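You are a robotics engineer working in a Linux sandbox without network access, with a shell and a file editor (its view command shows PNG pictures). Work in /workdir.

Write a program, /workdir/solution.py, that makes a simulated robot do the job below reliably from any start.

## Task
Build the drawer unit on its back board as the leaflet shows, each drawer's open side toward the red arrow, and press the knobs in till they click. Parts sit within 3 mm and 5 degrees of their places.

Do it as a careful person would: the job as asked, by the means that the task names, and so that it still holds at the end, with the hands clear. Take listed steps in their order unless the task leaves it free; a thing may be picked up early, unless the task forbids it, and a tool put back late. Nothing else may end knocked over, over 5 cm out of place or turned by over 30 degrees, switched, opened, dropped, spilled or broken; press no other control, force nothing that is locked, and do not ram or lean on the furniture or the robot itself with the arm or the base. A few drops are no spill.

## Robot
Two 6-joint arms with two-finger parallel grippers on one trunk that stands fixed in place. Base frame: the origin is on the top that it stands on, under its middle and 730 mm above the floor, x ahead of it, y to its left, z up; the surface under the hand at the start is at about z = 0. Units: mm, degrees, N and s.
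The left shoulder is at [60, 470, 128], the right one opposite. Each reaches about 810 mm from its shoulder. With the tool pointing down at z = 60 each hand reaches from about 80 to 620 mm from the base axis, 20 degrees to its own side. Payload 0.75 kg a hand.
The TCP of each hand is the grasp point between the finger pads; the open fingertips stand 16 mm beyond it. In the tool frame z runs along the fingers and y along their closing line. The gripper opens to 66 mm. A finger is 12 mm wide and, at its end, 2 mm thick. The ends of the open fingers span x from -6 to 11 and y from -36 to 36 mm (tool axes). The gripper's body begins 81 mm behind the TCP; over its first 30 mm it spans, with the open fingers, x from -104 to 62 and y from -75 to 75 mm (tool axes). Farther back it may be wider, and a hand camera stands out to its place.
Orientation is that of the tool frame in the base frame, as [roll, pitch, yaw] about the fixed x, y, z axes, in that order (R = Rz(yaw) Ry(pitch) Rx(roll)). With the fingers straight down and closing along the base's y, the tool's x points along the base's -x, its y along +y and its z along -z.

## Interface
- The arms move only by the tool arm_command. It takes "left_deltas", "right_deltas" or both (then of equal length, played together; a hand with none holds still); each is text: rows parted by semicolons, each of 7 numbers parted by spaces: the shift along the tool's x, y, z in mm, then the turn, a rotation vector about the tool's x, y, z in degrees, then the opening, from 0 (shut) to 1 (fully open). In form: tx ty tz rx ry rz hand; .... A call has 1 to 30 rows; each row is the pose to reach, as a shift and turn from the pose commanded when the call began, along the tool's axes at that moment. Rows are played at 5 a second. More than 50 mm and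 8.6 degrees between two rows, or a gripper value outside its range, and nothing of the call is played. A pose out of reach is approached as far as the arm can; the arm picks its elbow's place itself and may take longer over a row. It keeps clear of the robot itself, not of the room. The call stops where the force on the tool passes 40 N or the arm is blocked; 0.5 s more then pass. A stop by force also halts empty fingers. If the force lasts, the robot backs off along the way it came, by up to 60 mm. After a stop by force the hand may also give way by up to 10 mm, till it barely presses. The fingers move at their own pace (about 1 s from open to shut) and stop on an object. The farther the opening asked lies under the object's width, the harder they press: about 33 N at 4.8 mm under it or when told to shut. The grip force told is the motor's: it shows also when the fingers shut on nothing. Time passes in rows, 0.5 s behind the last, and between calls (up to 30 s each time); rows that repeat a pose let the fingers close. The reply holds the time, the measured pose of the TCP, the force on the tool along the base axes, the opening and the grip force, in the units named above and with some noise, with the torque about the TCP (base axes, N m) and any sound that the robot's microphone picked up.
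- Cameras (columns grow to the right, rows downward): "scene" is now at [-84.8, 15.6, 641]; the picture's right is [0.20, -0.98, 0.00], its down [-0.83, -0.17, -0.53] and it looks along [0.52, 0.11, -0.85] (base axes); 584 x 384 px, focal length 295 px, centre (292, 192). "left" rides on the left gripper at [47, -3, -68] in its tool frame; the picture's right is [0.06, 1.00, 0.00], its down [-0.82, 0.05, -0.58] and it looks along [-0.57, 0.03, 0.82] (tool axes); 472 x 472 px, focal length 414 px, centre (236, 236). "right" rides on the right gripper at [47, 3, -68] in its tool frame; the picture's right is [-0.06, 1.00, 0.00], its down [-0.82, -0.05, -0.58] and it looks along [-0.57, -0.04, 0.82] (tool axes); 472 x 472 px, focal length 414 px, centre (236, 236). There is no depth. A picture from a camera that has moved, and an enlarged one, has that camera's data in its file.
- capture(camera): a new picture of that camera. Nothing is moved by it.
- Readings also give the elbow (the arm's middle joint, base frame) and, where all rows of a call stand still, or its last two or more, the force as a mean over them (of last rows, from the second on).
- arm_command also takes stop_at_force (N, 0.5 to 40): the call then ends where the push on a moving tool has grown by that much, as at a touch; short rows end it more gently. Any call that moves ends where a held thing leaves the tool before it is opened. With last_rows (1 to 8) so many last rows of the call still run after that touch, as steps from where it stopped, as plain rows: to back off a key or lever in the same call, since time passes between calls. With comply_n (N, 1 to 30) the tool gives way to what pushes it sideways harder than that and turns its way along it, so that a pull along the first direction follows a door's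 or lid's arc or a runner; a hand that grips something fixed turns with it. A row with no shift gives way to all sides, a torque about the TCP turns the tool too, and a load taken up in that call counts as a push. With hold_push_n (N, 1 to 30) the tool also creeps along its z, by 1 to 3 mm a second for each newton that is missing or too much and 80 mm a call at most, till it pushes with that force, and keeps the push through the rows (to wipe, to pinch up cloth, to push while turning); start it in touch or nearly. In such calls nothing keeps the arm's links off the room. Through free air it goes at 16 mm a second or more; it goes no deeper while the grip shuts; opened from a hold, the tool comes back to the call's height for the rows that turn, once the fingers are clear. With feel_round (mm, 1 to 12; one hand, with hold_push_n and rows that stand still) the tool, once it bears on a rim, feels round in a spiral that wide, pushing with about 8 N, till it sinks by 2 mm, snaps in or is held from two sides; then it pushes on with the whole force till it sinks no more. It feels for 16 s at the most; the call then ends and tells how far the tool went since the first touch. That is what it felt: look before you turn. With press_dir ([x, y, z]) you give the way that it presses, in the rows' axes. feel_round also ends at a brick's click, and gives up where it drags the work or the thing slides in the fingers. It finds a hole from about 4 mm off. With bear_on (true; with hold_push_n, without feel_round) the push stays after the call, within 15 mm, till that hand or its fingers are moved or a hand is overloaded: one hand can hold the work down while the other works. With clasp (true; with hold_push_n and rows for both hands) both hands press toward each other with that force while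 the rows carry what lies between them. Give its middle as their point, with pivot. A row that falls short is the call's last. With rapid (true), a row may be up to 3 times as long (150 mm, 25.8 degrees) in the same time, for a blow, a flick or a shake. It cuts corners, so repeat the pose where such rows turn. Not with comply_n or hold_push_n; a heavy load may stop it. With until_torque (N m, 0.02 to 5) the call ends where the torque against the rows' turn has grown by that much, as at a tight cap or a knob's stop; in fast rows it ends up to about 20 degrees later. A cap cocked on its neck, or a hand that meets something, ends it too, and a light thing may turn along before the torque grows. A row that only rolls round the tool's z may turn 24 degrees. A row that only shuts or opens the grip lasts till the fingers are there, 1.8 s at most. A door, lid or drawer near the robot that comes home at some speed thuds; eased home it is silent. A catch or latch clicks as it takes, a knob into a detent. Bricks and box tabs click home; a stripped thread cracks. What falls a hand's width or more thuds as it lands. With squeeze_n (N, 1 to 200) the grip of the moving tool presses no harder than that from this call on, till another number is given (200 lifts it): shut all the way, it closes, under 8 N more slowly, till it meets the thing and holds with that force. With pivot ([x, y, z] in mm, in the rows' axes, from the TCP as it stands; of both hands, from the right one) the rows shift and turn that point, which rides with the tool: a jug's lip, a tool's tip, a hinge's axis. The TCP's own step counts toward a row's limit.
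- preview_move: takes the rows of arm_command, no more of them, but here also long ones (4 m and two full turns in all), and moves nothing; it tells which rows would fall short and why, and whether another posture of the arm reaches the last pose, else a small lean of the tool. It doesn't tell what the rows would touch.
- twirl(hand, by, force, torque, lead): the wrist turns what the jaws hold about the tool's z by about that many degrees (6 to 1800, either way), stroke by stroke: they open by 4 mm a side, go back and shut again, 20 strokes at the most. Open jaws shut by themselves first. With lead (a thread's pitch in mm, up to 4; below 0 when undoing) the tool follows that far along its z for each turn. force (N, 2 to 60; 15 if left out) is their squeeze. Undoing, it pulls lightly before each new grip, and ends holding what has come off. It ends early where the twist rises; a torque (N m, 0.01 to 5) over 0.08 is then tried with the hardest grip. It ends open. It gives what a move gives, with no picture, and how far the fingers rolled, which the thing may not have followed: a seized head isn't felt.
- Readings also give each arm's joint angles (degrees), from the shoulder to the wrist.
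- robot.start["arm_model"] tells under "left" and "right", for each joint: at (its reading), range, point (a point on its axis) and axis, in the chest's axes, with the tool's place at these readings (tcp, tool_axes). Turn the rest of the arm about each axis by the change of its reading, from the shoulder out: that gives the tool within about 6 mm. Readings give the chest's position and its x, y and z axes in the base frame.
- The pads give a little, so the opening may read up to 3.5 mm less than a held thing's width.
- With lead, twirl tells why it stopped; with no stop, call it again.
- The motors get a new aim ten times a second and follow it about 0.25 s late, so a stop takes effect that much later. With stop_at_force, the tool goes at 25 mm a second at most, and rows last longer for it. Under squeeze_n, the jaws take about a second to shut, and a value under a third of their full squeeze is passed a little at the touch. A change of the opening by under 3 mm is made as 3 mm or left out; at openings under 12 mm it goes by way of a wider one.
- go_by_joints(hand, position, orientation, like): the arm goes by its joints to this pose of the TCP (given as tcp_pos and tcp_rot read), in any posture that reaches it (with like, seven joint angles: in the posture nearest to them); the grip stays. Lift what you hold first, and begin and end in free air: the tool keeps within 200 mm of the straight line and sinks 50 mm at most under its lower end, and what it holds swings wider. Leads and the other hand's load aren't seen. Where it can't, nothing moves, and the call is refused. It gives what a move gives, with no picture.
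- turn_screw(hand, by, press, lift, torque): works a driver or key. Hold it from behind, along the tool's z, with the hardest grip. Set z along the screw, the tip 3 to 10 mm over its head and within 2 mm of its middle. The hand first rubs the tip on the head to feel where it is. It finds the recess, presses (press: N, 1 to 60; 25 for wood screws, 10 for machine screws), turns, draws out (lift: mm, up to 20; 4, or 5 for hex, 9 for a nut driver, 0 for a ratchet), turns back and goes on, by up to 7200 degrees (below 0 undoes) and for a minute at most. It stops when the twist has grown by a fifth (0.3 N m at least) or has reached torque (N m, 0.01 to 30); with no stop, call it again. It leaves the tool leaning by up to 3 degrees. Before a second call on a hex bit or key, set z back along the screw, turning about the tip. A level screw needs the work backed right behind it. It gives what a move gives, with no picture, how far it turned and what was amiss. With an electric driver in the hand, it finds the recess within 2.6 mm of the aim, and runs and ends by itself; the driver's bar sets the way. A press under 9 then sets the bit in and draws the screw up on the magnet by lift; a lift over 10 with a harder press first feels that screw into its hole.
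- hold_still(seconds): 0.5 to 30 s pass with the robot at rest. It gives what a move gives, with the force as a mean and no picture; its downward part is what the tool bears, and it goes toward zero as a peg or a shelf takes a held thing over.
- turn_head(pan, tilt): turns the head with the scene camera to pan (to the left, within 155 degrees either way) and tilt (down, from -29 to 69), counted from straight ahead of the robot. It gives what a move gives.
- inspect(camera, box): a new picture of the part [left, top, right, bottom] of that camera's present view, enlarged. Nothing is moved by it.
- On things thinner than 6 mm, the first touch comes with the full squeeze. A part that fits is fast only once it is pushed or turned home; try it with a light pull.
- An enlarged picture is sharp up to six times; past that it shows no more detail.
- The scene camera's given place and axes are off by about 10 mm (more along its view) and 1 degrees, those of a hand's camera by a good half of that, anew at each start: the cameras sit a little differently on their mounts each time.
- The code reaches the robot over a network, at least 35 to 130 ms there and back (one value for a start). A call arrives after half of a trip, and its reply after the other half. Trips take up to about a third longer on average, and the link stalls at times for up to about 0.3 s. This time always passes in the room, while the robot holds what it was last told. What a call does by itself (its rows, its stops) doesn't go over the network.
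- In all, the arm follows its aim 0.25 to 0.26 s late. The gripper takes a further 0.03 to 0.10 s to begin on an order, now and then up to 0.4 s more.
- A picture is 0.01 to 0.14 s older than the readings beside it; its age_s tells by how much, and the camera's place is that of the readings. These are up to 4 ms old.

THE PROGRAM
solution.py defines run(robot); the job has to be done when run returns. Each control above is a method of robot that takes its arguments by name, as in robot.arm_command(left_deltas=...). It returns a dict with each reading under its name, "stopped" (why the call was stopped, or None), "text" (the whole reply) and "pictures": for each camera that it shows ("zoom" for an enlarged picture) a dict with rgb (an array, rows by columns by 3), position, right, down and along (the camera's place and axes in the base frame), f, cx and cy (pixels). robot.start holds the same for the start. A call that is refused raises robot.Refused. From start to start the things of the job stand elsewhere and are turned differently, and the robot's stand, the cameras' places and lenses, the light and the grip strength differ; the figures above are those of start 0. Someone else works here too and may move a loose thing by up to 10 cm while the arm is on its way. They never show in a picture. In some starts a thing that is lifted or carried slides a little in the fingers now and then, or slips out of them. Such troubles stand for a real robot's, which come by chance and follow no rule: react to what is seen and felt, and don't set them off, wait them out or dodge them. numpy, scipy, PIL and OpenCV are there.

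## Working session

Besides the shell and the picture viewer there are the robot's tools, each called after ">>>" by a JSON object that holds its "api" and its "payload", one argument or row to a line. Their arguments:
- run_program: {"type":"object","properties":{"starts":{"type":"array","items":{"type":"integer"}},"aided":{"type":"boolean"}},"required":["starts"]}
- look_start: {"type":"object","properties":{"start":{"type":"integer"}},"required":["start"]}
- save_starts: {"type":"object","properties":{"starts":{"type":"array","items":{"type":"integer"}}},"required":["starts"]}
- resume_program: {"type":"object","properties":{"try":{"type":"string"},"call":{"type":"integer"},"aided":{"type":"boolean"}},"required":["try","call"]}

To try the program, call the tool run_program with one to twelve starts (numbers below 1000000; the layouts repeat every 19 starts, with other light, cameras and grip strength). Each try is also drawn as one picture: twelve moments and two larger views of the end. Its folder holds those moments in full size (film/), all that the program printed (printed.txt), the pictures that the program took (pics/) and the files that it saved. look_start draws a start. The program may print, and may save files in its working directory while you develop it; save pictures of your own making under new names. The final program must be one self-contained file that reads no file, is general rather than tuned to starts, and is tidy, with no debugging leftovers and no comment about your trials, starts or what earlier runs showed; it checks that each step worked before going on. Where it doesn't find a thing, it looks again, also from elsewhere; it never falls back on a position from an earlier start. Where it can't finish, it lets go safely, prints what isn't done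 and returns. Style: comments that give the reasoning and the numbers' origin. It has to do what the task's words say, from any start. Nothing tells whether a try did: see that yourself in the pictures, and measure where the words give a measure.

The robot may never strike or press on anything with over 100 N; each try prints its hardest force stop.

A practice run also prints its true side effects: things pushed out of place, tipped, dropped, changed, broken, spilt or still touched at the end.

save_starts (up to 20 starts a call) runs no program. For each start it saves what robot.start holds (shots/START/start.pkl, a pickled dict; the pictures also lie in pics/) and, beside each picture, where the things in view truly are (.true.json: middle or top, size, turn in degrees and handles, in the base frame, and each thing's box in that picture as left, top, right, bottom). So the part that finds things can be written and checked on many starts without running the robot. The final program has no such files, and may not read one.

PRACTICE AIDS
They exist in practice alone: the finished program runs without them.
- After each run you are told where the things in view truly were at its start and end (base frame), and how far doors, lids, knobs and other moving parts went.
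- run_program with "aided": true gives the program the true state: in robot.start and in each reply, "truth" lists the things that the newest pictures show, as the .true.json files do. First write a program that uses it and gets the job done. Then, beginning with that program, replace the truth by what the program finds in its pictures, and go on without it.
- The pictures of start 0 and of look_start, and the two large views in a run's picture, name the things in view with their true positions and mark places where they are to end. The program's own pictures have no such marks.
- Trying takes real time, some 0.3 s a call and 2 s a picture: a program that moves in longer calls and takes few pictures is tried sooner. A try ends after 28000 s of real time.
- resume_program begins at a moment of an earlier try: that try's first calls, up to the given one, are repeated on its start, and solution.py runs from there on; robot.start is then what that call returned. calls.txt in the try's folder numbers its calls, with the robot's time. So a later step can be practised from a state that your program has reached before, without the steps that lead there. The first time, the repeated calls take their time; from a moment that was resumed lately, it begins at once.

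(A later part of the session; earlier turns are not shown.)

```bash
cd /workdir && cat src/f_find.py src/g_kinds.py src/h_survey.py
```

```text
# ---------------------------------------------------------------- finding things in a picture
def best_of(view, shape, poses, others=()):
    """The share and pose of the best fit among some poses."""
    return max([settle(view, shape, T, others) for T in poses], key=lambda fit: fit[0], default=(0.0, None))


def inside(point, thing, margin=0.0):
    """Whether a point lies over a thing's footprint."""
    corners, local = thing.shape.corners(), apply(inv(thing.T), point)
    return ((local > corners.min(0) - margin) & (local < corners.max(0) + margin))[:2].all()


def find_drawers(view, others, wanted, closer):
    """Drawers that stand on their backs; closer(points) gives a better view. The hole tells a front's way round."""
    def free(T):
        return not any(inside(T[:3, 3], thing, 20 * (thing.name != "drawer")) for thing in others + drawers) \
            and not hidden(apply(T, [[0, 0, FRONT_TOP]]), view.T[:3, 3], others)[0]

    def either_way(view, poses):
        return best_of(view, DRAWER_FRONT, [T @ turn(z=yaw) for T in poses for yaw in (0, 180)])

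    drawers = []
    poses = search(view, DRAWER_FRONT, shift(280, -20), (320, 380), np.arange(0, 360, 12), 4, count=60, apart=30)
    for share, T in sorted((either_way(view, [T]) for T in list(filter(free, poses))[:20]), key=lambda fit: -fit[0])[:wanted + 4]:
        if len(drawers) < wanted and share > 0.5 and free(T):
            near = closer(apply(T, DRAWER.corners()))
            share, T = either_way(near, [T] + search(near, DRAWER_FRONT, T, (16, 16), np.arange(0, 360, 5), 2, count=2, apart=5))
            note('  front', share, T[:2, 3])
            if share > 0.72 and free(T) and settle(near, DRAWER, T, others + drawers, (2, 1.5))[0] > 0.65:
                drawers.append(Thing("drawer", DRAWER, T))
                drawers[-1].view = near
    for drawer in drawers:
        ratio = shade(drawer.view, drawer, others + [each for each in drawers if each is not drawer])
        note('  shade', float(ratio))
        drawer.colour = "dark" if ratio < 0.62 else "pale" if ratio > 0.74 else None
        del drawer.view
    return drawers


def shade(view, drawer, others):
    """How bright a front's rim is beside the pale wall under it. Glare can whiten the front's face, but not its rim."""
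    ratios, eye = [], view.T[:3, 3]
    # Of the open side only the walls' edges show, so it serves only where no other side does.
    for yaw, depth, along in ((90, 28.5, 19), (-90, 28.5, 19), (180, 23.5, 23), (0, 23.5, 26)):
        side = drawer.T @ turn(z=yaw)
        if unit(eye - apply(side, [0, 0, 82])) @ side[:3, 1] > 0.12 and (yaw or not ratios):
            rim, wall = (apply(side, [[x, y, z] for x in np.linspace(-along, along, 7 if yaw else 2)])
                         for y, z in ((depth + 2.1, 81), (depth + 0.1, 45)))
            free = ~hidden(wall, eye, others)
            ratios += list((view.colours(view.project(rim)).sum(1) / view.colours(view.project(wall)).sum(1))[free])
    return np.median(ratios) if ratios else np.nan


def brass(rgb):
    """Brass is a far deeper yellow than any of the woods."""
    red, green, blue = np.moveaxis(rgb + 1.0, -1, 0)
    return (blue < 0.42 * red) & (green > 0.55 * red) & (green < 1.05 * red) & (red > 35)


def find_knobs(view, others, blinds):
    """Knobs that lie on the table or stand in their strip."""
    found, pixel = [], np.linalg.norm(view.on_level(view.size / 2, 0) - view.T[:3, 3]) / view.f
    mask = brass(cv2.GaussianBlur(view.rgb, (0, 0), 1.0))
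    for middle, area, _ in blobs(mask, 50 / pixel ** 2):
        reach = [np.sqrt(area) * pixel * 0.6 + 4] * 2
        for rest, yaws, height in ((LYING, np.arange(0, 360, 15), 9), (STANDING, [0], 30)):
            spot = view.on_level(middle, height) * [1, 1, 0]
            under = [thing.shape for thing in others if inside(spot, thing, 0 if rest is LYING else -5)]
            if under == ([] if rest is LYING else [STRIP]):
                frame = Shape().add(KNOB, rest)
                for T in search(view, frame, shift(*spot), reach, yaws, 1.5, count=4, apart=4):
                    share, T = settle(view, frame, T, others + blinds, (4, 2.5, 1.5))
                    found.append((share, T @ rest))
    knobs = []
    for share, T in sorted(found, key=lambda f: -f[0]):
        head = apply(T, [0, 0, 20])
        if share > 0.5 and all(np.linalg.norm(apply(knob.T, [0, 0, 20]) - head) > 16 for knob in knobs):
            knobs.append(Thing("knob", KNOB, T))
            knobs[-1].share = share
    return knobs


# ---------------------------------------------------------------- how each kind of part is held and put in
Grip = namedtuple("Grip", "cost T width opening")       # T: the tool in the part's frame


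def grips(point, depth, width, gap, tilts, flips=(0, 180), cost=0.0):
    """Grips across a part's y, the fingertips `depth` beyond a point and open by `gap` on each side.

    Leaning the hand lengthens the arm's reach, but takes room: each degree off the first tilt has a cost.
    """
    return [Grip(cost + 0.4 * abs(tilt - tilts[0]),
                 shift(*point) @ turn(y=tilt) @ turn(z=flip) @ DOWN @ shift(*[0, 0, depth] - PAD),
                 width, min(width + 2 * gap, FULL_OPENING)) for tilt in tilts for flip in flips]


TILTS = (0, 10, -10, 20, -20, 30, -30, 40, -40)


def board_grips(thickness, top, depth, offsets):
    return [grip for x in offsets
            for grip in grips((x, 0, top - depth), 0, thickness, 7, TILTS, cost=0.3 * (abs(x) - abs(offsets[0])))]


# A drawer is held by its front: across its height with the jaws wide or, in a tight spot, narrow; else across its width.
DRAWER_TILTS = TILTS + (50, -50, 60, -60)
DRAWER_GRIPS = grips((0, 0, FRONT_TOP - 13), 0, 51, 7.5, DRAWER_TILTS) + grips((0, 0, FRONT_TOP - 10), 0, 51, 4, DRAWER_TILTS, cost=8) \
    + [grip._replace(T=turn(z=90) @ grip.T) for grip in grips((0, 0, FRONT_TOP - 10), 0, 61, 2.5, DRAWER_TILTS, cost=16)]

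# A knob that is held at 45 degrees to its axis can be taken lying and put in standing; the hand's camera is then on
# the side of the head, since the other side of the hand is too bulky to go near the table. The grips across it serve
# only to fetch a knob from a tight spot: by the head, by the peg, or end to end.
KNOB_GRIPS = grips((0, 0, 20), 4.5, 18, 6, (45, 40, 50, 30, 15), (0,))
for gap, cost in ((6, 0), (3, 4)):
    KNOB_GRIPS += grips((0, 0, 20), 5, 18, gap, (90, 75, 105), cost=cost) + grips((0, 0, 2), 5, 8, gap, (90,), cost=cost + 8) \
        + grips((0, 0, 13), 5, KNOB_TOP, gap, (90,), (90, -90), cost + 6)


class Kind:
    """A kind of part that goes straight down into a slot, cell or hole with half a millimetre of play.

    The arm is good to about 1 mm only. So the part is leant until one lower corner leads, that corner is dipped
    well inside the opening and drawn against its walls, and the part is righted about it while the walls guide it.
    An entry is a list of phases, with a fresh look after each, and a phase is a list of rows. A row is: that corner's
    shift along and across the part (from its place, outward) and its height over the rim; the roll and pitch; how far
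    the other end trails across; the push along, across and up in N; where the push acts (1 at the corner, -1 at the
    other end); and the rows of time that the step takes.

    rim, pauses, drops: the heights over its seat at which the part enters, at which it is looked at on its way
    down, and from which it may be left to slide home where the fingers have no room to follow.
    """

    def __init__(self, name, shape, half, rim, entry, grips, pauses=(), drops=(0,), sides=(1, -1), rest=np.eye(4)):
        self.name, self.shape, self.half, self.rim, self.entry = name, shape, half, rim, entry
        self.pauses, self.drops = pauses, drops
        self.corners = [np.array([i * half[0], j * half[1], 0]) for i in (1, -1) for j in sides]
        self.grips = sorted(grips, key=lambda grip: grip.cost)
        self.rest = rest                # how it is set down on the table

    def step(self, target, corner, along, across, up, roll=0, pitch=0, trail=0, push=(0, 0, 0), where=0, rows=1):
        """The part's pose for an entry row, with the push, its point and the rows."""
        i, j = np.sign(corner[:2])
        T = target @ shift(*(corner + [i * along, j * across, self.rim + up])) \
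            @ turn(z=i * j * np.degrees(trail / (2 * self.half[0]))) @ turn(y=i * pitch) @ turn(x=-j * roll) @ shift(*-corner)
        return T, target[:3, :3] @ (np.array(push) * [i, j, 1]), apply(T, corner * [where, 1, 1]), rows

    def level(self, height, push=(0, 0, -1), rows=1):
        """The row that holds the part straight over its seat."""
        return 0, 0, height - self.rim, 0, 0, 0, push, 0, rows

    def height(self, offset):
        """How high the part's highest lower corner is, from its pose as seen from its seat."""
        return max(apply(offset, [corner, -corner])[:, 2].max() for corner in self.corners)

    def fault(self, phase, offset, corner):
        """0 if a phase of the entry has worked; else by how much to shift it along, outward, at the next try."""
        along, across, up = (apply(offset, corner) - corner) * [*np.sign(corner[:2]), 1] - [0, 0, self.rim]
        if phase < len(self.entry) - 1:
            # The corner has stayed on top of the wall, or has gone down beside the notch and on past it.
            return -1.3 if up > -1.2 else 1.3 if across > 2.2 else 0
        return 0.8 * (self.height(offset) > self.rim - 2.5)        # the other end has stayed on top

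    def alike(self, T):
        """The poses that look the same as T. A lying knob may be gripped aslant, to keep one finger off a wall."""
        if self.shape is not KNOB:
            return [T]
        if lean(T) < 45:
            return [T @ turn(z=spin) for spin in range(0, 360, 30)]
        upward = T @ turn(z=np.degrees(np.arctan2(T[2, 1], T[2, 0])))
        return [upward @ turn(z=spin) for spin in (0, 20, -20)]


# Rolled by 12 degrees, a 12 mm board wedges 3.6 mm deep in its groove, with both lower edges under the rim.
GROOVE_ENTRY = [[(-5, -4.5, 5, 12, 4, 0, (0, 0, 0), 1, 3),
                 (-5, -4, -1.5, 12, 4, 0, (0, 0, -1), 1, 3),
                 (-4, 0, -3, 10, 4, 0, (0, 1.2, -2), 1, 3),
                 (-3, 0, -4, 0, 4, 0, (0, 1.2, -2), 1, 5),
                 (0, 0, -4, 0, 3.5, 0, (1, 1.2, -2), 1, 3),
                 (0, 0, -5, 0, 0, 0, (1, 0.8, -2), 1, 5),
                 (0, 0, -8, 0, 0, 0, (0.3, 0, -3), 0, 3),
                 (0, 0, -8, 0, 0, 0, (0, 0, -3), 0, 2)]]


def notch_entry(half, roll, pitch, out, push):
    """Into two notches, one end after the other; between them the leading end goes `out` and presses by `push`.

    The first touch swivels a long board between the pads, so it is looked at again before the other end goes down.
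    """
    # Where it is pushed outward, the corner starts farther in, and is rolled less so as to slide freely in its notch.
    aside, inset, eased, deep = 0.75 * half + 0.3, 1.4 + 0.7 * push, roll - 3 * push, 2.7 + push
    # The corner is dipped without a push, since in free air a newton moves the soft arm by 3 to 4 mm.
    return [[(-inset, -aside, 3, roll, pitch, 0, (0, 0, 0), 1, 2),
             (-inset, -aside, -3, roll, pitch, 0, (0, 0, 0), 1, 4),
             (-1.4, -aside / 2, -deep, roll, pitch, 0, (0.3 * push, 0.2, -0.7), 1, 2),
             (push - 1.4, 0, -deep, eased, pitch, 0, (push, 1, -1), 1, 3)],
            [(out, 0, -deep, eased, pitch * 0.6, aside * 0.7, (push, 0.7, -0.7), 1, 3),
             (out, 0, -2.7, eased, 0.3, aside * 0.7, (push, 0.7, -1), 0.3, 3),
             (out, 0, -2.7, eased, -0.2, 0, (push, 1.3, -1.5), -0.3, 3),
             (out, 0, -4, 0, 0, 0, (push, 1, -1.5), 0, 6)]
            # Swept to and fro, an end that has missed its notch still finds it.
            + [(out / 2, 0, -5, 0, 0, 0, (push, side, -1), -0.4, 3) for side in (-1, 1)]
            + [(0, 0, -8, 0, 0, 0, (0, 0, -0.5), 0, 3)]]


# Leant by 10 degrees both ways, a drawer's other corners stay 5 mm over the rim while the first is drawn to the walls.
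CELL_ENTRY = [[(-3, -3, 5, 10, 9, 0, (0, 0, 0), 1, 3),
               (-3, -3, -3.5, 10, 9, 0, (0, 0, 0), 1, 3),
               (0, 0, -3.5, 10, 9, 0, (0.9, 0.9, 0), 1, 4),
               (0, 0, -3.5, 9, 8, 0, (0.9, 0.9, 0), 1, 2),
               (0, 0, -4.5, 0, 0, 0, (0.8, 0.8, -0.5), 1, 7),
               (0.5, 0.5, -9, 0, 0, 0, (0, 0, -0.5), 0, 3)]]

# A hole is countersunk, so a peg finds it by itself from 2 mm off; it is drawn round a small circle to find it from more.
HOLE_ENTRY = [[(0, 0, 3, 0, 0, 0, (0, 0, 0), 0, 3), (0, 0, -2, 0, 0, 0, (0, 0, -1), 0, 3)]
              + [(0, 0, -3, 0, 0, 0, (x, y, -1.5), 0, 1) for x, y in ((1, 0), (0, 1), (-1, 0), (0, -1), (1, 0))]
              + [(0, 0, -5, 0, 0, 0, (0, 0, -3), 0, 4)]]

# A side board leans outward at a touch, so what goes between the two is shifted by a third of a notch's depth;
# the cross boards stand fast. These lead with their inner edge, since a push outward would tip a side board.
SIDES = Kind("side board", SIDE_BOARD, (71, 6), GROOVE_DEPTH, GROOVE_ENTRY, board_grips(12, 83, 28, (0, 14, -14, 28, -28, 42, -42)))
CROSSES = Kind("cross board", CROSS_BOARD, (96.5, 6), 83, notch_entry(6, 12, 3, 1.2, 0),
               board_grips(12, 83, 28, (0, 20, -20)), (55, 25), (0, 5), sides=(1,))
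LONGS = Kind("long divider", LONG_DIVIDER, (96.5, 3), WALL_TOP, notch_entry(3, 15, 3, 1.2, 0),
             board_grips(6, 75, 28, (0,)), (50, 25), (0, 8, 16))
# A short divider's slot meets the long one's 37 mm over its seat. It is held over that slot, since a push beside it
# tips the whole frame, and so has to be let go before the fingers come down on the long divider.
SHORTS = Kind("short divider", SHORT_DIVIDER, (54.5, 3), WALL_TOP, notch_entry(3, 15, 5, 0, 0.9),
              board_grips(6, 75, 24, (0,)), (41, 32.5), (27, 31))
# A drawer is let go while the fingers are still clear of its neighbours' fronts, and slides down by itself.
DRAWERS = Kind("drawer", DRAWER, (28.5, 23.5), WALL_TOP, CELL_ENTRY,
               DRAWER_GRIPS, drops=(6, 12, 18, 24))
KNOBS = Kind("knob", KNOB, (3, 3), PEG, HOLE_ENTRY, KNOB_GRIPS, sides=(1,), rest=LYING)

# The back board is drawn over the table by a strip between a groove and its edge, with one finger in the groove.
BACK_GRIPS = [grip._replace(T=turn(z=yaw) @ grip.T)
              for yaw, inner, outer, aside in ((0, 63.25, 105, 60), (180, 63.25, 80, 60), (90, 105.25, 115, 30), (-90, 105.25, 115, 30))
              for x in (0, aside, -aside)
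              for grip in grips((x, (inner + outer) / 2, -5), 0, outer - inner, 3.5, TILTS[:7], cost=0.1 * abs(x))]

# The leaflet's steps 2 to 7. Each place comes with all the ways round in which a part may take it.
Step = namedtuple("Step", "kind places colour", defaults=[None])
CELLS = [("dark" if (column + row) % 2 == 0 else "pale", shift(64 * (column - 1), 27 - 54 * row))
         for row in (0, 1) for column in (0, 1, 2)]
STEPS = [Step(SIDES, [flat(s * SIDE_X, 0, 90 * s, -GROOVE_DEPTH)]) for s in (1, -1)] \
    + [Step(CROSSES, [flat(0, s * CROSS_Y, 90 + 90 * s, -GROOVE_DEPTH)]) for s in (1, -1)] \
    + [Step(LONGS, [flat(0, 0, yaw) for yaw in (0, 180)])] \
    + [Step(SHORTS, [flat(s * DIVIDER_X, 0, yaw) for yaw in (90, -90)]) for s in (1, -1)] \
    + [Step(DRAWERS, [cell], colour) for colour, cell in CELLS] \
    + [Step(KNOBS, KNOBS.alike(cell @ shift(0, HOLE_Y, FRONT_TOP - PEG))) for _, cell in CELLS]


# ---------------------------------------------------------------- knowing what is where
def region(x, y, z):
    return np.array([[i, j, k] for i in x for j in y for k in z], float)


class Bench(Rig):
    """Finds the things on the table, and finds them again when they have been moved."""

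    def __init__(self, robot):
        super().__init__(robot)
        self.unit, self.done = None, []

    def named(self, name):
        return [thing for thing in self.things if thing.name == name]

    def left_over(self, kind, colour=None):
        """How many parts of a kind are still to go in."""
        return sum(step.kind is kind and colour in (None, step.colour) for step in STEPS[len(self.done):])

    def prepare(self):
        self.robot.turn_head(pan=0, tilt=58)
        for arm in self.arms[::-1]:
            self.park(arm)
        self.scene = View(self.robot.capture(camera="scene")["pictures"]["scene"])
        self.find_back_board()
        self.find_fixtures()
        self.find_drawers()
        strip = self.named("strip")[0].T[:3, 3]
        drawers = np.mean([each.T[:3, 3] for each in self.named("drawer")] + [strip] * 3, axis=0)
        self.learn(self.right, [drawers + [0, 0, 30], strip + [0, -60, 0]])
        self.learn(self.left, [apply(self.unit.T, [0, 12, 0]), self.named("cross board")[0].T[:3, 3] + [40, 0, 50]])

    def find_back_board(self):
        """Finds the back board, and by its known size the scene camera's true height and lean."""
        for T in search(self.scene, BACK_BOARD, flat(290, 50, 0, BACK_THICK), (240, 380), np.arange(0, 360, 6), 7, count=3):
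            view = self.scene_view(apply(T, BACK_BOARD.corners()), margin=12)
            T = settle(view, BACK_BOARD, T, reaches=(16, 12, 8, 5))[1]
            fit = Fit([(view, BACK_BOARD, lambda x: (view.T @ from_step(x), T), ())], [10, 10, 20, 1.5, 1.5, 1.5],
                      (10, 7, 4, 2.5, 1.5))
            note('back board', fit.share, T[:2, 3], heading(T), fit.x)
            if fit.share > 0.75:
                self.scene.T = view.T @ from_step(fit.x)
                self.unit = Thing("unit", BACK_BOARD, T)
                self.things.append(self.unit)
                return
        raise Trouble("the back board isn't to be seen")

    def find_fixtures(self):
        for name, shape, T, reach in (("rack", RACK, shift(330, 330), (150, 270)),
                                      ("leaflet", LEAFLET, shift(520, 50) @ LEAFLET_LEAN, (90, 280)),
                                      ("tray", TRAY, shift(330, -420), (120, 220)),
                                      ("strip", STRIP, shift(330, -250), (120, 220))):
            poses = search(self.scene, shape, T, reach, np.arange(-9, 9.1, 1.5), 4, count=3, apart=15)
            share, T = best_of(self.scene, shape, poses)
            if share > 0.5 and name != "leaflet":
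                share, T = settle(self.scene_view(apply(T, shape.corners()), margin=6), shape, T)
            note(name, share, T[:2, 3], heading(T))
            if share > 0.5 and name == "rack":
                self.things += [Thing(*board, T @ place) for board, place in zip(RACK_ORDER, RACK_PLACES)]
            elif share > 0.5:
                self.things.append(Thing(name, shape, T))

    def look_from(self, arm, point, turned, height):
        """Brings a hand's camera over a point; gives whether there is room and reach for that."""
        tool = self.looking_at(arm, point, turned, height)
        q = arm.reach(tool)
        if q is None or arm.stretch(tool) > FULL_STRETCH - 10 or self.room(arm, q, FULL_OPENING) < 25:
            return False
        self.park(self.other(arm))
        arm.aim_opening = FULL_OPENING
        self.travel(arm, tool)
        return True

    def learn(self, arm, points):
        """Calibrates an arm: it looks at the first point from three sides, and once at each further one."""
        for point, wanted in zip(points, range(3, 9)):
            for turned in (0, 60, -60, 30, -30, 90, -90):
                if len(arm.sightings) < wanted and self.look_from(arm, point, turned, 200):
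                    self.sight(arm)
        if len(arm.sightings) < 2:
            raise Trouble("the %s hand's camera doesn't find the things" % arm.side)

    def find_again(self, thing):
        """Looks for a thing where it was, and up to 12 cm round there; gives whether it was found."""
        others = self.besides(thing)
        share, T = settle(self.scene_view(thing.corners, margin=8), thing.shape, thing.T, others, (10, 7, 4, 2.5, 1.5))
        if share < 0.7:
            view = self.scene_view(thing.corners, margin=60)
            found = best_of(view, thing.shape, search(view, thing.shape, thing.T, (120, 120), np.arange(-60, 61, 4), 4, 3, 12))[1]
            if found is not None:
                view = self.scene_view(apply(found, thing.shape.corners()), margin=8)
                share, T = max((share, T), settle(view, thing.shape, found, others, (8, 5, 3, 1.5)), key=lambda fit: fit[0])
        note('again', thing.name, share, to_step(inv(thing.T) @ T))
        if share > 0.55:
            thing.T = T
        return share > 0.55

    def find_drawers(self):
        self.things = self.besides(*self.named("drawer"))
        # The whole table first; while some are missing, its quarters, enlarged more.
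        quarters = [(x, y) for x in ((-20, 310), (230, 570)) for y in ((-330, 30), (-50, 300))]
        for x, y in [((-20, 570), (-250, 250))] + quarters:
            wanted = self.left_over(DRAWERS) - len(self.named("drawer")) - any(arm.held and arm.held.shape is DRAWER for arm in self.arms)
            if wanted > 0:
                self.things += find_drawers(self.scene_view(region(x, y, (0, 90))), list(self.things), wanted, self.scene_view)
        # Where one colour is complete, those whose colour isn't clear have the other.
        for colour, rest in (("dark", "pale"), ("pale", "dark")):
            if sum(each.colour == colour for each in self.named("drawer")) == self.left_over(DRAWERS, colour):
                for each in self.named("drawer"):
                    each.colour = each.colour or rest
        note('drawers', [(d.T[:2, 3].round(), round(heading(d.T)), d.colour) for d in self.named("drawer")])

    def find_knobs(self):
        """The scene camera shows where there is brass; a hand's camera, from near by, how each knob lies."""
        self.things = self.besides(*self.named("knob"))
        for arm in self.arms:
            self.park(arm)
        strip, points = self.named("strip")[0].T, []
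        for corners in (apply(strip, region((-150, 190), (-120, 30), (0, 30))), region((40, 560), (-350, 400), (0, 30))):
            view = self.scene_view(corners)
            least = 60 * (view.f / 750) ** 2        # a quarter of a knob's head
            points += [view.on_level(middle, 15) for middle, _, _ in blobs(brass(cv2.GaussianBlur(view.rgb, (0, 0), 0.7)), least)]
        points += list(apply(strip, [[x, -35, 15] for x in (-110, 0, 110)]))
        note('brass', np.round(points)[:, :2].tolist())
        looked = []
        for point in points:
            if len(self.named("knob")) >= self.left_over(KNOBS):
                break
            if any(inside(point, each, 3) for each in self.things if each.name in ("tray", "unit", "knob")) \
                    or any(np.linalg.norm(point - each) < 25 for each in looked):
                continue
            looked.append(point)
            arm = min(self.arms, key=lambda arm: np.linalg.norm(point - arm.shoulder))
            if any(self.look_from(arm, point, turned, height) for height in (90, 170) for turned in (0, 90, -90)):
                for knob in find_knobs(self.hand_view(arm), self.besides(*self.named("knob")), arm.blinds):
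                    if all(np.linalg.norm(apply(knob.T, [0, 0, 20]) - apply(each.T, [0, 0, 20])) > 15 for each in self.named("knob")):
                        note('  knob', knob.T[:3, 3], knob.T[:3, 2], knob.share)
                        self.things.append(knob)

    def survey(self):
        """Looks at all that may have been moved."""
        for arm in self.arms:
            self.park(arm)
        if not self.find_again(self.unit):
            raise Trouble("the unit isn't to be seen")
        for thing in list(self.things):
            if thing.name.endswith(("board", "divider")) and not self.find_again(thing):
                self.things.remove(thing)
        if self.left_over(DRAWERS):
            self.find_drawers()
        self.things = self.besides(*self.named("knob"))
```

```bash
cd /workdir && cat src/i_plan.py devrec.py
```

```text
# ---------------------------------------------------------------- choosing the arm, the grip and the way
Way = namedtuple("Way", "cost arm thing T grip spot", defaults=[None] * 5)      # T: the thing's pose that the grip is for


# Where the wrist is, in the unit's frame, as the side boards, the cross boards and the short dividers enter.
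WORK_WRISTS = np.array([[s * x, t * y, z] for x, y, z in ((SIDE_X, 0, 270), (0, CROSS_Y, 350), (DIVIDER_X, 26, 350))
                        for s in (1, -1) for t in (1, -1)])


def cheapest(ways):
    return min(ways, key=lambda way: way[0])


def drawn_back(tool, by=48.0):
    return tool @ shift(z=-by)


class Planner(Bench):
    def effort(self, arm, tools, opening):
        """How awkward the worst of some tool poses is: near full stretch, or near things. Infinite if one is impossible."""
        if max(arm.stretch(tool) for tool in tools) > FULL_STRETCH - 4:
            return np.inf
        worst = 0.0
        for tool in tools:
            q = arm.reach(tool)
            room = -1 if q is None or q[0] > WAIST_LIMIT - 2 or abs(q[5]) > 160 or abs(q[4]) < 15 else self.room(arm, q, opening)
            if room < 1:
                return np.inf
            worst = max(worst, 0.4 * max(0, arm.stretch(tool) - 540) + 4 * max(0, 5 - room))
        return worst

    def lifted(self, arm, shape, T, grip):
        """The tool pose that holds a thing over T, clear of all on the table; leant toward the arm if its reach needs it."""
        top = max(thing.corners[:, 2].max() for thing in self.things if thing.name not in ("pole", "leaflet"))
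        axis = unit(np.cross(UP, arm.shoulder - T[:3, 3]))
        for tilt in range(0, 26, 5):
            leant = pose(T[:3, 3], (turn(*axis * tilt) @ T)[:3, :3])
            tool = shift(z=max(0.0, top + 26 - apply(leant, shape.corners())[:, 2].min())) @ leant @ grip
            if arm.stretch(tool) < FULL_STRETCH - 20:
                break
        return tool

    def pick_effort(self, arm, kind, T, grip):
        """The effort to take a thing up at T, or to set it down there."""
        effort = self.effort(arm, [T @ grip.T, drawn_back(T @ grip.T)], grip.opening)
        return effort if effort == np.inf else max(effort, self.effort(arm, [self.lifted(arm, kind.shape, T, grip.T)], grip.width))

    def put_ways(self, arm, step, grip):
        """The effort, place, leading corner and height of letting go of each way to put in a part that is held so."""
        kind, ways = step.kind, [(np.inf, None, None, None)]
        for place in step.places:
            target, end = self.unit.T @ place, (np.inf, None)
            for drop in kind.drops:
                last, cost = shift(z=drop) @ target @ grip.T, 0.7 * (drop - kind.drops[0])
                if cost < end[0]:
                    end = cheapest([end, (cost + self.effort(arm, [last, drawn_back(last)], grip.width + 8), drop)])
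            for corner in kind.corners[:1 if kind is KNOBS else 4] if end[0] < np.inf else ():
                first = kind.step(target, corner, *kind.entry[0][0])[0]
                tools = [first @ grip.T, self.lifted(arm, kind.shape, first, grip.T), shift(z=kind.rim) @ target @ grip.T]
                # The end that is farther from the fingers leads best: it gives way and so doesn't wedge.
                near = 2 * (np.sign(corner[0]) * grip.T[0, 3] > 15)
                ways.append((end[0] + near + self.effort(arm, tools, grip.width), place, corner, end[1]))
        return sorted(ways, key=lambda way: way[0])

    def best_grip(self, arm, kind, T, onward, limit=np.inf):
        """The cheapest way to take up a part at T, if any costs under the limit; onward(k) is the effort of the rest."""
        best = Way(limit)
        for k, grip in enumerate(kind.grips):
            poses = [each for each in kind.alike(T) if arm.stretch(each @ grip.T) < FULL_STRETCH] if grip.cost < best.cost else []
            cost = grip.cost + onward(k) if poses else np.inf
            for each in poses:
                if cost < best.cost:
                    best = cheapest([best, Way(cost + self.pick_effort(arm, kind, each, grip), arm, None, each, grip)])
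        return best

    def strain(self, T):
        """By how many mm the left wrist, upright over the places of a unit at T, is beyond its easy range."""
        arm = self.left
        wrists = apply(inv(arm.base) @ T, WORK_WRISTS) - arm.points[1]
        inward = np.radians(WAIST_LIMIT - 5 + arm.offsets[0])
        return max(0.0, -(wrists[:, :2] @ [np.sin(inward), np.cos(inward)]).min(), np.linalg.norm(wrists, axis=1).max() - 565)

    def better_place(self):
        """The way to draw the back board to where the left arm, which alone reaches the rack, can work all over it."""
        T, others, cloud = self.unit.T, self.besides(self.unit), BACK_BOARD.cloud()
        room = min(20, clearance(apply(T, cloud), others) - 1)
        # A move that the task would not even call out of place, under 5 cm and 30 degrees, is preferred.
        moves = sorted((self.strain(slid(T, x, y, yaw)) + 0.15 * np.hypot(x, y) + 0.3 * abs(yaw) + 30 * (np.hypot(x, y) > 45), x, y, yaw)
                       for x in range(-120, 121, 10) for y in range(-120, 121, 10) for yaw in range(-24, 25, 8))
        for cost, *move in moves:
            if cost > self.strain(T) - 12:
                return Way(np.inf)
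            if all(clearance(apply(slid(T, *np.multiply(move, part)), cloud), others) > min(room, 20 * part) for part in (1, 0.75, 0.5, 0.25)):
                spot, best = slid(T, *move), Way(np.inf)
                for arm, grip in ((arm, grip) for grip in BACK_GRIPS for arm in self.arms):
                    # The board follows best where it is drawn from in front, as a cart is.
                    cost = grip.cost - 10 * unit(spot[:2, 3] - T[:2, 3]) @ unit((T @ grip.T)[:2, 3] - T[:2, 3])
                    for self.unit.T in (T, spot) if cost < best.cost else ():
                        tool = self.unit.T @ grip.T
                        cost += self.effort(arm, [tool, drawn_back(tool)], grip.opening)
                    self.unit.T = T
                    best = cheapest([best, Way(cost, arm, self.unit, T, grip, spot)])
                if best.arm:
                    return best
        return Way(np.inf)

    def spots(self, kind, thing):
        """Ways to set a thing down on a free part of the table, those that both arms reach best first."""
        radius = np.ptp(kind.shape.corners(), axis=0)[0] / 2 + 14
        disc = np.array([[r * np.cos(a), r * np.sin(a), 8] for a in np.arange(12) * np.pi / 6 for r in (radius, radius / 2)])
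        spots = [np.array([x, y, 0]) for x in range(110, 480, 35) for y in range(-245, 260, 35)]
        spots.sort(key=lambda spot: max(np.linalg.norm(spot - arm.shoulder) for arm in self.arms))
        others = self.besides(thing)
        return [flat(*spot[:2], yaw) @ kind.rest for spot in spots if clearance(spot + disc, others) > 15
                for yaw in range(0, 360, 30)]

    def plan(self, step, things):
        """The cheapest way to bring one of the things to a step's place. With a spot, it is first set down there."""
        kind = step.kind

        @lru_cache(maxsize=None)
        def put(arm, k):
            return self.put_ways(arm, step, kind.grips[k])[0][0]

        def straight(T, limit):
            best = Way(limit)
            for arm in self.arms:
                best = cheapest([best, self.best_grip(arm, kind, T, lambda k: put(arm, k), best.cost)])
            return best

        best = Way(np.inf)
        for thing in things:
            best = cheapest([best, straight(thing.T, best.cost)._replace(thing=thing)])
        # Setting a thing down on the way is worth it only where the straight way is very awkward.
        detour = 35
        if kind in (DRAWERS, KNOBS) and best.cost > detour:
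            firsts = [self.best_grip(arm, kind, thing.T, lambda k: 0)._replace(thing=thing) for thing in things for arm in self.arms]
            for first in sorted(firsts, key=lambda way: way.cost):
                for count, spot in enumerate(self.spots(kind, first.thing) if detour + first.cost < best.cost else ()):
                    if best.cost < detour + first.cost + count / 12:        # the longer the search, the less it asks
                        break
                    later = straight(spot, best.cost - detour - first.cost)
                    if later.arm:
                        way = self.best_grip(first.arm, kind, first.thing.T, lambda k: detour + later.cost
                                             + self.pick_effort(first.arm, kind, spot, kind.grips[k]), best.cost)
                        best = cheapest([best, way._replace(thing=first.thing, spot=spot)])
                if best.spot is not None:
                    break
        return best


# ---- development only
import pickle, time, os, traceback
np.set_printoptions(suppress=True, linewidth=170, precision=2)
class Rec:
    def __init__(s, robot):
        s.r = robot; s.start = robot.start; s.Refused = robot.Refused; s.log = []; s.n = 0; s.t = robot.start.get('t', 0); s.truth = robot.start.get('truth')
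    def __getattr__(s, name):
        f = getattr(s.__dict__['r'], name)
        def g(**k):
            s.n += 1
            r = f(**k); s.t = r.get('t', s.t)
            if r.get('truth'): s.truth = r['truth']
            s.log.append((s.n, name, k, {a: b for a, b in r.items() if a != 'pictures'}))
            return r
        return g
    def save(s): pickle.dump(s.log, open('calls.pkl', 'wb')); pickle.dump(dict(s.start), open('start.pkl', 'wb'))
def truth_things(robot):
    t = robot.truth
    if isinstance(t, dict): t = t.get('things', t.get('scene'))
    return t
import sys, types
def _register():
    if __name__ not in sys.modules or not hasattr(sys.modules[__name__], 'Rig'):
        m = types.ModuleType(__name__); m.__dict__.update(globals()); sys.modules[__name__] = m
def checkpoint(robot, name, state):
    _register(); names = {id(v): k for k, v in globals().items() if isinstance(v, (Shape, Kind))}
    class P(pickle.Pickler):
        def persistent_id(s, o):
            if isinstance(o, Rec): return 'robot'
            return names.get(id(o))
        def reducer_override(s, o):
            if isinstance(o, View):
                d = dict(o.__dict__); d['maps'] = {}; d['rgb'] = d['rgb'].astype(np.uint8)
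                return (_mkview, (d,))
            return NotImplemented
    with open('ck_%03d_%s.pkl' % (robot.n + getattr(robot, 'n0', 0) if False else robot.n, name), 'wb') as f: P(f).dump(state)
    note('checkpoint', name, 'after call', robot.n, 't', robot.t)
def _mkview(d):
    v = View.__new__(View); v.__dict__.update(d); v.rgb = v.rgb.astype(np.float32); return v
def restore(robot, path):
    class U(pickle.Unpickler):
        def persistent_load(s, k): return robot if k == 'robot' else globals()[k]
        def find_class(s, m, n): return globals()[n] if n in globals() and not m.startswith(('numpy', 'builtins', 'scipy')) else super().find_class(m, n)
    robot.n = int(os.path.basename(path).split('_')[1])
    return U(open(path, 'rb')).load()
def run(robot):
    robot = Rec(robot); t0 = time.time()
    try: go(robot)
    except Exception as e: note(traceback.format_exc()); print(repr(e))
    robot.save(); print('real %.0f sim %.0f calls %d' % (time.time() - t0, robot.t, robot.n))
def note(*a):
    with open('notes.txt', 'a') as f: print(*[('%.2f' % x if isinstance(x, float) else x) for x in a], file=f)
```

```bash
cd /workdir && cat src/j_job.py
```

```text
# ---------------------------------------------------------------- doing the job
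UNIT_SLACK = (1.5, 1.5, 0, 0, 0, 0.6)       # the back board lies loose, and creeps a little under the work
KNOB_FORCES = (10, 14, 17)                  # with the joints' friction, 19 N read as 40 N, at which the robot stops
IN_PLACE = (1, 1, 4, 2, 2, 1)               # how far a part that has gone in may be from its seat


class Job(Planner):
    def __init__(self, robot):
        super().__init__(robot)
        self.grip_used = None               # how the part in the hand was taken
        self.left_at = None                 # the arm and the place where that part may have been let go

    # ---- taking and letting go
    def seize(self, kind, way):
        """Shuts the fingers on a thing; gives where it was in the tool's frame just before."""
        arm, thing, grip = way.arm, way.thing, way.grip
        thing.T, arm.aim_opening = way.T, grip.opening
        self.park(self.other(arm))
        self.travel(arm, drawn_back(thing.T @ grip.T))
        if not self.measure(arm, [(thing, self.slack(kind, thing))], scene=False, trials=self.nudged(thing.T)):
            raise Trouble("a %s isn't where it was" % thing.name)
        tool = thing.T @ grip.T
        self.move(arm, drawn_back(tool, 26), tool, pace=0.4)
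        note('  at grip', to_step(inv(tool) @ arm.tool))
        if (inv(tool) @ arm.tool)[2, 3] < -5:
            raise Trouble("the fingers landed on something")
        between = inv(arm.tool) @ thing.T
        self.grip(arm, 0)
        note('  width', arm.opening)
        self.grip_used = grip
        if not self.holds(arm):
            raise Trouble("the fingers didn't close on the %s" % thing.name)
        return between

    def take(self, kind, way):
        arm, thing, grip = way.arm, way.thing, way.grip
        between = self.seize(kind, way)
        # The pads centre the thing between them and square it to them; its place along them stays.
        step = to_step(between @ grip.T) * [1, 0, 1, 0, 1, 0]
        arm.held = Thing(thing.name, thing.shape, from_step(step) @ inv(grip.T))
        arm.held.colour = thing.colour
        self.things.remove(thing)
        self.move(arm, shift(z=22) @ arm.tool, pace=0.3, settle=False)
        self.move(arm, self.lifted(arm, thing.shape, thing.T, grip.T), pace=0.8)
        if not self.holds(arm) or not self.measure(arm, scene=kind is not KNOBS):
            raise Trouble("the %s isn't in the hand as it should be" % thing.name)

    @staticmethod
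    def slack(kind, thing):
        """How far a thing that waits may be from where it was last seen."""
        if kind is KNOBS:
            return (4, 4, 0, 0, 0, 0) if lean(thing.T) < 45 else (1, 5, 5, 10, 3, 0)
        return UNIT_SLACK if thing.name == "unit" else (8, 8, 0, 0, 0, 8) if kind is DRAWERS else (1.5, 1, 1, 1.5, 0, 0.5)

    @staticmethod
    def nudged(T):
        return [slid(T, x, y, yaw) for x in range(-12, 13, 2) for y in range(-12, 13, 2) for yaw in range(-12, 13, 4)]

    def holds(self, arm):
        return -4 < arm.opening - self.grip_used.width < 2        # the pads give by up to 3.5 mm

    def let_go(self, arm):
        self.grip(arm, min(self.grip_used.width + 9, FULL_OPENING), rows=4)
        arm.held = None
        self.move(arm, drawn_back(arm.tool), pace=0.5)

    def set_down(self, arm, spot):
        thing = Thing(arm.held.name, arm.held.shape, spot)
        thing.colour = arm.held.colour
        self.travel(arm, self.lifted(arm, thing.shape, spot, inv(arm.held.T)), settle=False)
        self.move(arm, shift(z=25) @ spot @ inv(arm.held.T), pace=0.8)
        self.measure(arm, scene=False)
        tool = spot @ inv(arm.held.T)
        self.press(arm, [(shift(z=4) @ tool, [0, 0, 0], spot[:3, 3], 5), (tool, [0, 0, -1.5], spot[:3, 3], 4),
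                         (tool, [0, 0, -1.5], spot[:3, 3], 2)])
        note('  set down', to_step(inv(spot) @ arm.load.T))
        if arm.load.T[2, 3] > spot[2, 3] + 6:
            raise Trouble("something is in the way where the %s was to be set down" % thing.name)
        thing.T = shift(*(arm.load.T[:2, 3] - spot[:2, 3])) @ spot
        self.let_go(arm)
        self.things.append(thing)

    def draw_near(self):
        """Draws the back board to a better place, if the arm has trouble reaching it."""
        for _ in range(3):
            way = self.better_place()
            note('draw', self.strain(self.unit.T), way.cost, way.arm and (way.arm.side, to_step(inv(way.T) @ way.spot), way.grip.width, way.grip.T[:3, 3]))
            if not way.arm:
                return
            self.seize(None, way)
            self.move(way.arm, way.spot @ inv(self.unit.T) @ way.arm.tool, pace=0.15)
            self.unit.T = way.spot
            self.let_go(way.arm)
            self.survey()

    def fetch(self, step):
        """Takes up a part for a step, so that it can go in from that grip."""
        kind = step.kind
        for _ in range(3):
            if kind is KNOBS and not self.named("knob"):
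                self.find_knobs()
            things = [thing for thing in self.named(kind.name) if thing.colour == step.colour]
            way = self.plan(step, things)
            note('plan', kind.name, step.colour, way.cost, way.arm and (way.arm.side, way.thing.T[:3, 3], round(180 - lean(way.T @ way.grip.T)),
                 way.grip.width, way.spot is not None and way.spot[:3, 3]), 't', self.robot.t, 'call', self.robot.n)
            if not way.arm:
                raise Trouble("no %s is %s" % (kind.name, "within reach" if things else "to be seen"))
            self.take(kind, way)
            if way.spot is None:
                return
            self.set_down(way.arm, way.spot)
        raise Trouble("the %s can't be brought within reach" % kind.name)

    # ---- putting a part in
    def offset(self, arm, place):
        """The held part's pose as seen from its seat."""
        return inv(self.unit.T @ place) @ arm.load.T

    def play(self, arm, kind, place, corner, rows):
        """Takes the held part through some entry rows and looks where it has got to."""
        steps = [kind.step(self.unit.T @ place, corner, *row) for row in rows]
        self.press(arm, [(T @ inv(arm.held.T), *rest) for T, *rest in steps])
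        note('  played', to_step(self.offset(arm, place)), arm.force)
        self.check(arm, pressed=True)
        note('  off', to_step(self.offset(arm, place)))
        return self.offset(arm, place)

    def check(self, arm, pressed=False):
        if not self.holds(arm) or not self.measure(arm, [(self.unit, UNIT_SLACK)], pressed=pressed):
            raise Trouble("the unit or the held part isn't where it should be")

    def show(self, arm):
        """Holds the part up with its face to the scene camera. Seen edge on, it may have swivelled unnoticed."""
        load = arm.load
        upright = flat(*load.T[:2, 3], heading(load.T), load.T[2, 3])
        sight = unit(load.T[:3, 3] - self.scene.T[:3, 3])
        for T in sorted((upright @ turn(z=yaw) for yaw in range(-90, 91, 30)), key=lambda T: -abs(T[:3, 1] @ sight)):
            tool = self.lifted(arm, load.shape, T, inv(arm.held.T))
            if self.effort(arm, [tool], arm.opening) < np.inf:
                self.travel(arm, tool)
                break
        if not self.holds(arm) or not self.measure(arm):
            raise Trouble("the %s isn't in the hand as it should be" % load.name)

    def insert(self, arm, step):
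        kind, place, corner = step.kind, None, None
        for attempt in range(6):
            ways = [way for way in self.put_ways(arm, step, self.grip_used._replace(T=inv(arm.held.T))) if way[0] < np.inf]
            note('insert', kind.name, [(round(way[0]), way[3]) for way in ways][:4], 't', self.robot.t)
            if not ways:
                raise Trouble("the %s can't be brought to its place" % kind.name)
            # Each corner leads twice; the second try makes up for what went wrong in the first.
            ways = [way for way in ways if way[1] is place] or [way for way in ways if way[1] is ways[0][1]]
            if attempt % 2 == 0:
                ways, nudges = [way for way in ways if way[2] is not corner] or ways, np.zeros(len(kind.entry))
            else:
                ways = [way for way in ways if way[2] is corner] or ways
            _, place, corner, drop = ways[0]

            def first():
                return kind.step(self.unit.T @ place, corner, *kind.entry[0][0])[0]

            self.travel(arm, self.lifted(arm, kind.shape, first(), inv(arm.held.T)))
            self.check(arm)
            if np.linalg.norm(arm.load.T[:3, 3] - first()[:3, 3]) > 18:
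                self.move(arm, shift(z=8) @ first() @ inv(arm.held.T), pace=0.6)
                self.check(arm)
            self.left_at, self.clicked = (arm, place), False
            for phase, rows in enumerate(kind.entry):
                offset = self.play(arm, kind, place, corner, [(along + nudges[phase], *rest) for along, *rest in rows])
                fault = kind.fault(phase, offset, corner)
                nudges[phase] += fault
                if fault:
                    note('  FAULT', phase, float(fault))
                    break
            if not fault and kind is KNOBS:
                self.bear_down(arm, arm.tool, arm.load.T[:3, 3], KNOB_FORCES[:2])
            if not fault and (kind is KNOBS or self.lower(arm, kind, place, corner, drop)):
                self.let_go(arm)
                return
            self.withdraw(arm, kind, place)
            self.show(arm)
        raise Trouble("the %s doesn't go in" % kind.name)

    def lower(self, arm, kind, place, corner, drop):
        """Lowers a part that has entered; gives whether it went all the way."""
        end, catches = kind.rim - 8, 0
        for goal in (*kind.pauses, drop):
            while kind.height(self.offset(arm, place)) > goal + 2.3:
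                step = to_step(self.offset(arm, place))
                height, caught = step[2], kind.height(self.offset(arm, place)) > end + 2.3
                catches += caught
                if catches > 3 or kind in (CROSSES, LONGS) and self.beside_notch(step[0]):
                    return False
                # The walls hold the part in line more finely than a picture shows: where it is now, it is right.
                step *= [0, 0, 1] + [height > kind.rim - 20] * 3
                arm.held.T = inv(arm.tool) @ self.unit.T @ place @ from_step(step)
                rows = [kind.level(height + 1.5 * caught, (0, 0, 0), 2)]
                if caught or goal > 0 and height < goal + 11:
                    # On a ledge the load grows by 3 N a millimetre, and soon holds the part fast. So there it sinks
                    # by only a millimetre while it is pushed once round in a circle.
                    end = max(goal, height - 5) if caught else goal
                    rows += [kind.level(h, (1.1 * np.cos(2 * np.pi * h), 1.1 * np.sin(2 * np.pi * h), 0))
                             for h in np.arange(height + 1.5 * caught, end + 1, -1 / 8)]
                else:
                    end = goal      # the last 12 mm go slowly, since that is where a board meets its groove's rim
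                    rows += [kind.level(goal + 12, (0, 0, 0), int((height - goal) / 8))] * int(height > goal + 16)
                self.play(arm, kind, place, corner, rows + [kind.level(end, (0, 0, -1.5 * (end == 0)), count) for count in (4, 2)])
        return True

    def beside_notch(self, along):
        """Whether a side board has given way and let an end pass beside its notch.

        The 3.5 mm that this takes shift the part, or lean the two boards by 2.7 degrees or more between them.
        """
        return abs(along) > 2.6 or self.leans().sum() > 2

    def withdraw(self, arm, kind, place):
        """Draws the held part straight out of its place."""
        self.move(arm, shift(z=max(0.0, kind.rim - self.offset(arm, place)[2, 3]) + 10) @ arm.tool, pace=0.25, settle=False)

    # ---- seeing that it is home
    def over(self, point):
        """The arm and the tool pose to press on a point: leant a little, so that one known corner of the fingers bears."""
        ways = []
        for arm in self.arms:
            x, y, _ = point - arm.shoulder
            for tilt, turned in ((tilt, turned) for tilt in (8, 16, 24, 32, 40) for turned in (0, 60, -60, 110, -110)):
                tool = flat(*point[:2], np.degrees(np.arctan2(y, x)) + turned, point[2]) @ turn(y=-tilt) @ DOWN @ shift(*-FRONT_TIP)
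                cost = 0.3 * tilt + 0.05 * abs(turned) + 0.02 * np.linalg.norm(point - arm.tool[:3, 3])
                ways.append((cost + self.effort(arm, [shift(z=h) @ tool for h in (5, 50)], 0), arm, tool))
        effort, arm, tool = cheapest(ways)
        if effort == np.inf:
            raise Trouble("no hand can press there")
        self.park(self.other(arm))
        return arm, tool

    def bear_down(self, arm, tool, point, forces):
        """Presses down with one force after the other, until something clicks."""
        steps = [(tool, [0, 0, -force], point, rows) for force in forces for rows in (4, 2)]
        for k in range(0, len(steps), 2):
            if not self.clicked:
                self.press(arm, steps[k:k + 2])
                note('  pressed', steps[k][1], arm.tool[:3, 3] - tool[:3, 3], arm.force, self.clicked)
        self.send(arm, [arm.q + arm.sag(arm.q)] * 3)

    def push(self, point, forces):
        """Presses with the shut fingertips on a point of the unit's frame, harder and harder until something clicks."""
        arm, tool = self.over(apply(self.unit.T, point))
        tool = inv(self.unit.T) @ tool
        arm.aim_opening = 0
        self.travel(arm, shift(z=25) @ self.unit.T @ tool)
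        if not self.measure(arm, [(self.unit, UNIT_SLACK)]):
            raise Trouble("the unit isn't where it should be")
        tool, point = self.unit.T @ tool, apply(self.unit.T, point)
        self.press(arm, [(shift(z=4) @ tool, [0, 0, 0], point, 5), (tool, [0, 0, -2], point, 4)])
        self.bear_down(arm, tool, point, forces)
        self.move(arm, shift(z=40) @ tool, pace=0.5)
        return arm

    def seat(self, step):
        """Looks at the part that was let go in its place, and presses it home if it isn't."""
        kind, (arm, place) = step.kind, self.left_at
        top = kind.shape.corners()[:, 2].max() + (kind is KNOBS)
        for attempt in range(4):
            part = Thing(kind.name, kind.shape, self.unit.T @ place)
            if np.linalg.norm(arm.tool[:3, 3] - apply(part.T, [0, 0, top])) > 110:
                arm, tool = self.over(apply(part.T, [0, 0, top]))
                self.travel(arm, shift(z=50) @ tool)
            trials = [shift(z=z) @ part.T for z in np.arange(0, kind.rim, 1.5)]
            found = self.measure(arm, [(self.unit, UNIT_SLACK), (part, IN_PLACE)], trials=trials)
            offset = inv(self.unit.T @ place) @ part.T
            note('  seat', found, to_step(offset), self.clicked)
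            if not found or np.linalg.norm(offset[:2, 3]) > 3:
                self.left_at = None
                raise Trouble("the %s isn't in its place" % kind.name)
            if kind.height(offset) < 2.5 and (kind is not KNOBS or self.clicked):
                self.done.append((kind, place))
                self.unit.shape = self.assembly()
                self.left_at = None
                return
            arm = self.push(apply(place, [0, 0, top + max(0, offset[2, 3])]), KNOB_FORCES if kind is KNOBS else (3, 6))
        raise Trouble("the %s doesn't go home" % kind.name)

    def assembly(self, without=None):
        """The shape of the back board with the parts that are in."""
        shape = Shape().add(BACK_BOARD)
        for kind, place in self.done:
            if place is not without:
                shape.add(kind.shape, place)
        return shape

    def leans(self):
        """By how much each side board leans outward; 0 where it is hidden."""
        view, found = self.scene_view(self.unit.corners, margin=8), []
        for _, place in self.done[:2]:
            seat = self.unit.T @ place
            others = [Thing("unit", self.assembly(place), self.unit.T)] + [part for arm in self.arms for part in arm.blinds] \
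                + [arm.load for arm in self.arms if arm.held]
            fit = max((Fit([(view, SIDE_BOARD, lambda x: (view.T, seat @ turn(x=x[0])), others)], [5], (4, 2.5, 1.5), [start])
                       for start in (0, 3, 6, 9, -4)), key=lambda fit: fit.merit)
            note('  lean', fit.x, fit.hits, fit.expected)
            found.append(fit.x[0] * (fit.share > 0.7 and fit.hits[0] > 30))
        return np.array(found)

    def straighten(self):
        """Stands each side board that leans upright. Pushed over by more than 4 degrees, one wedges in its groove."""
        for _ in range(3):
            leans = self.leans()
            worst = abs(leans).argmax()
            if abs(leans[worst]) < 1.5:
                return
            place = self.done[worst][1]
            board = Thing(SIDES.name, SIDE_BOARD, self.unit.T @ place @ turn(x=leans[worst]))
            self.unit.shape, self.things = self.assembly(place), self.things + [board]
            try:
                way = cheapest(self.best_grip(arm, SIDES, board.T, lambda k: 0) for arm in self.arms if not arm.held)
                if not way.arm:
                    raise Trouble("no hand reaches a side board that leans")
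                self.seize(SIDES, way._replace(thing=board))
                seat = self.unit.T @ place
                self.press(way.arm, [(seat @ way.grip.T, [0, 0, -2], seat[:3, 3], rows) for rows in (7, 3)])
                self.let_go(way.arm)
            finally:
                self.unit.shape, self.things = self.assembly(), self.besides(board)
        raise Trouble("a side board doesn't stay upright")

    # ---- the whole
    def holder(self):
        return next((arm for arm in self.arms if arm.held), None)

    def recover(self):
        """After a trouble: frees the hands, takes them out of the way and looks at everything afresh."""
        for arm in self.arms:
            if arm.held and not self.holds(arm):
                arm.held = None
            if arm.held:
                self.left_at = None
                if arm.load.corners[:, 2].min() < 130 and arm.tool[2, 3] < 200:
                    self.move(arm, self.lifted(arm, arm.held.shape, arm.load.T, inv(arm.held.T)), pace=0.3)
            elif arm.tool[2, 3] < 150:
                self.grip(arm, min(arm.opening + 9, FULL_OPENING), rows=4)
                self.move(arm, drawn_back(arm.tool), pace=0.4)
        self.survey()

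    def do(self, step):
        count = len(self.done)
        for attempt in range(3):
            try:
                if attempt:
                    self.recover()
                if len(self.done) == count:
                    if not self.left_at:
                        if not self.holder():
                            if not self.done:
                                self.draw_near()
                            self.fetch(step)
                        self.insert(self.holder(), step)
                    self.seat(step)
                if step.kind not in (DRAWERS, KNOBS):
                    self.straighten()
                return
            except Trouble as trouble:
                note('TROUBLE', trouble, 't', self.robot.t, 'call', self.robot.n)

        raise Trouble("a %s could not be put in" % step.kind.name)
```

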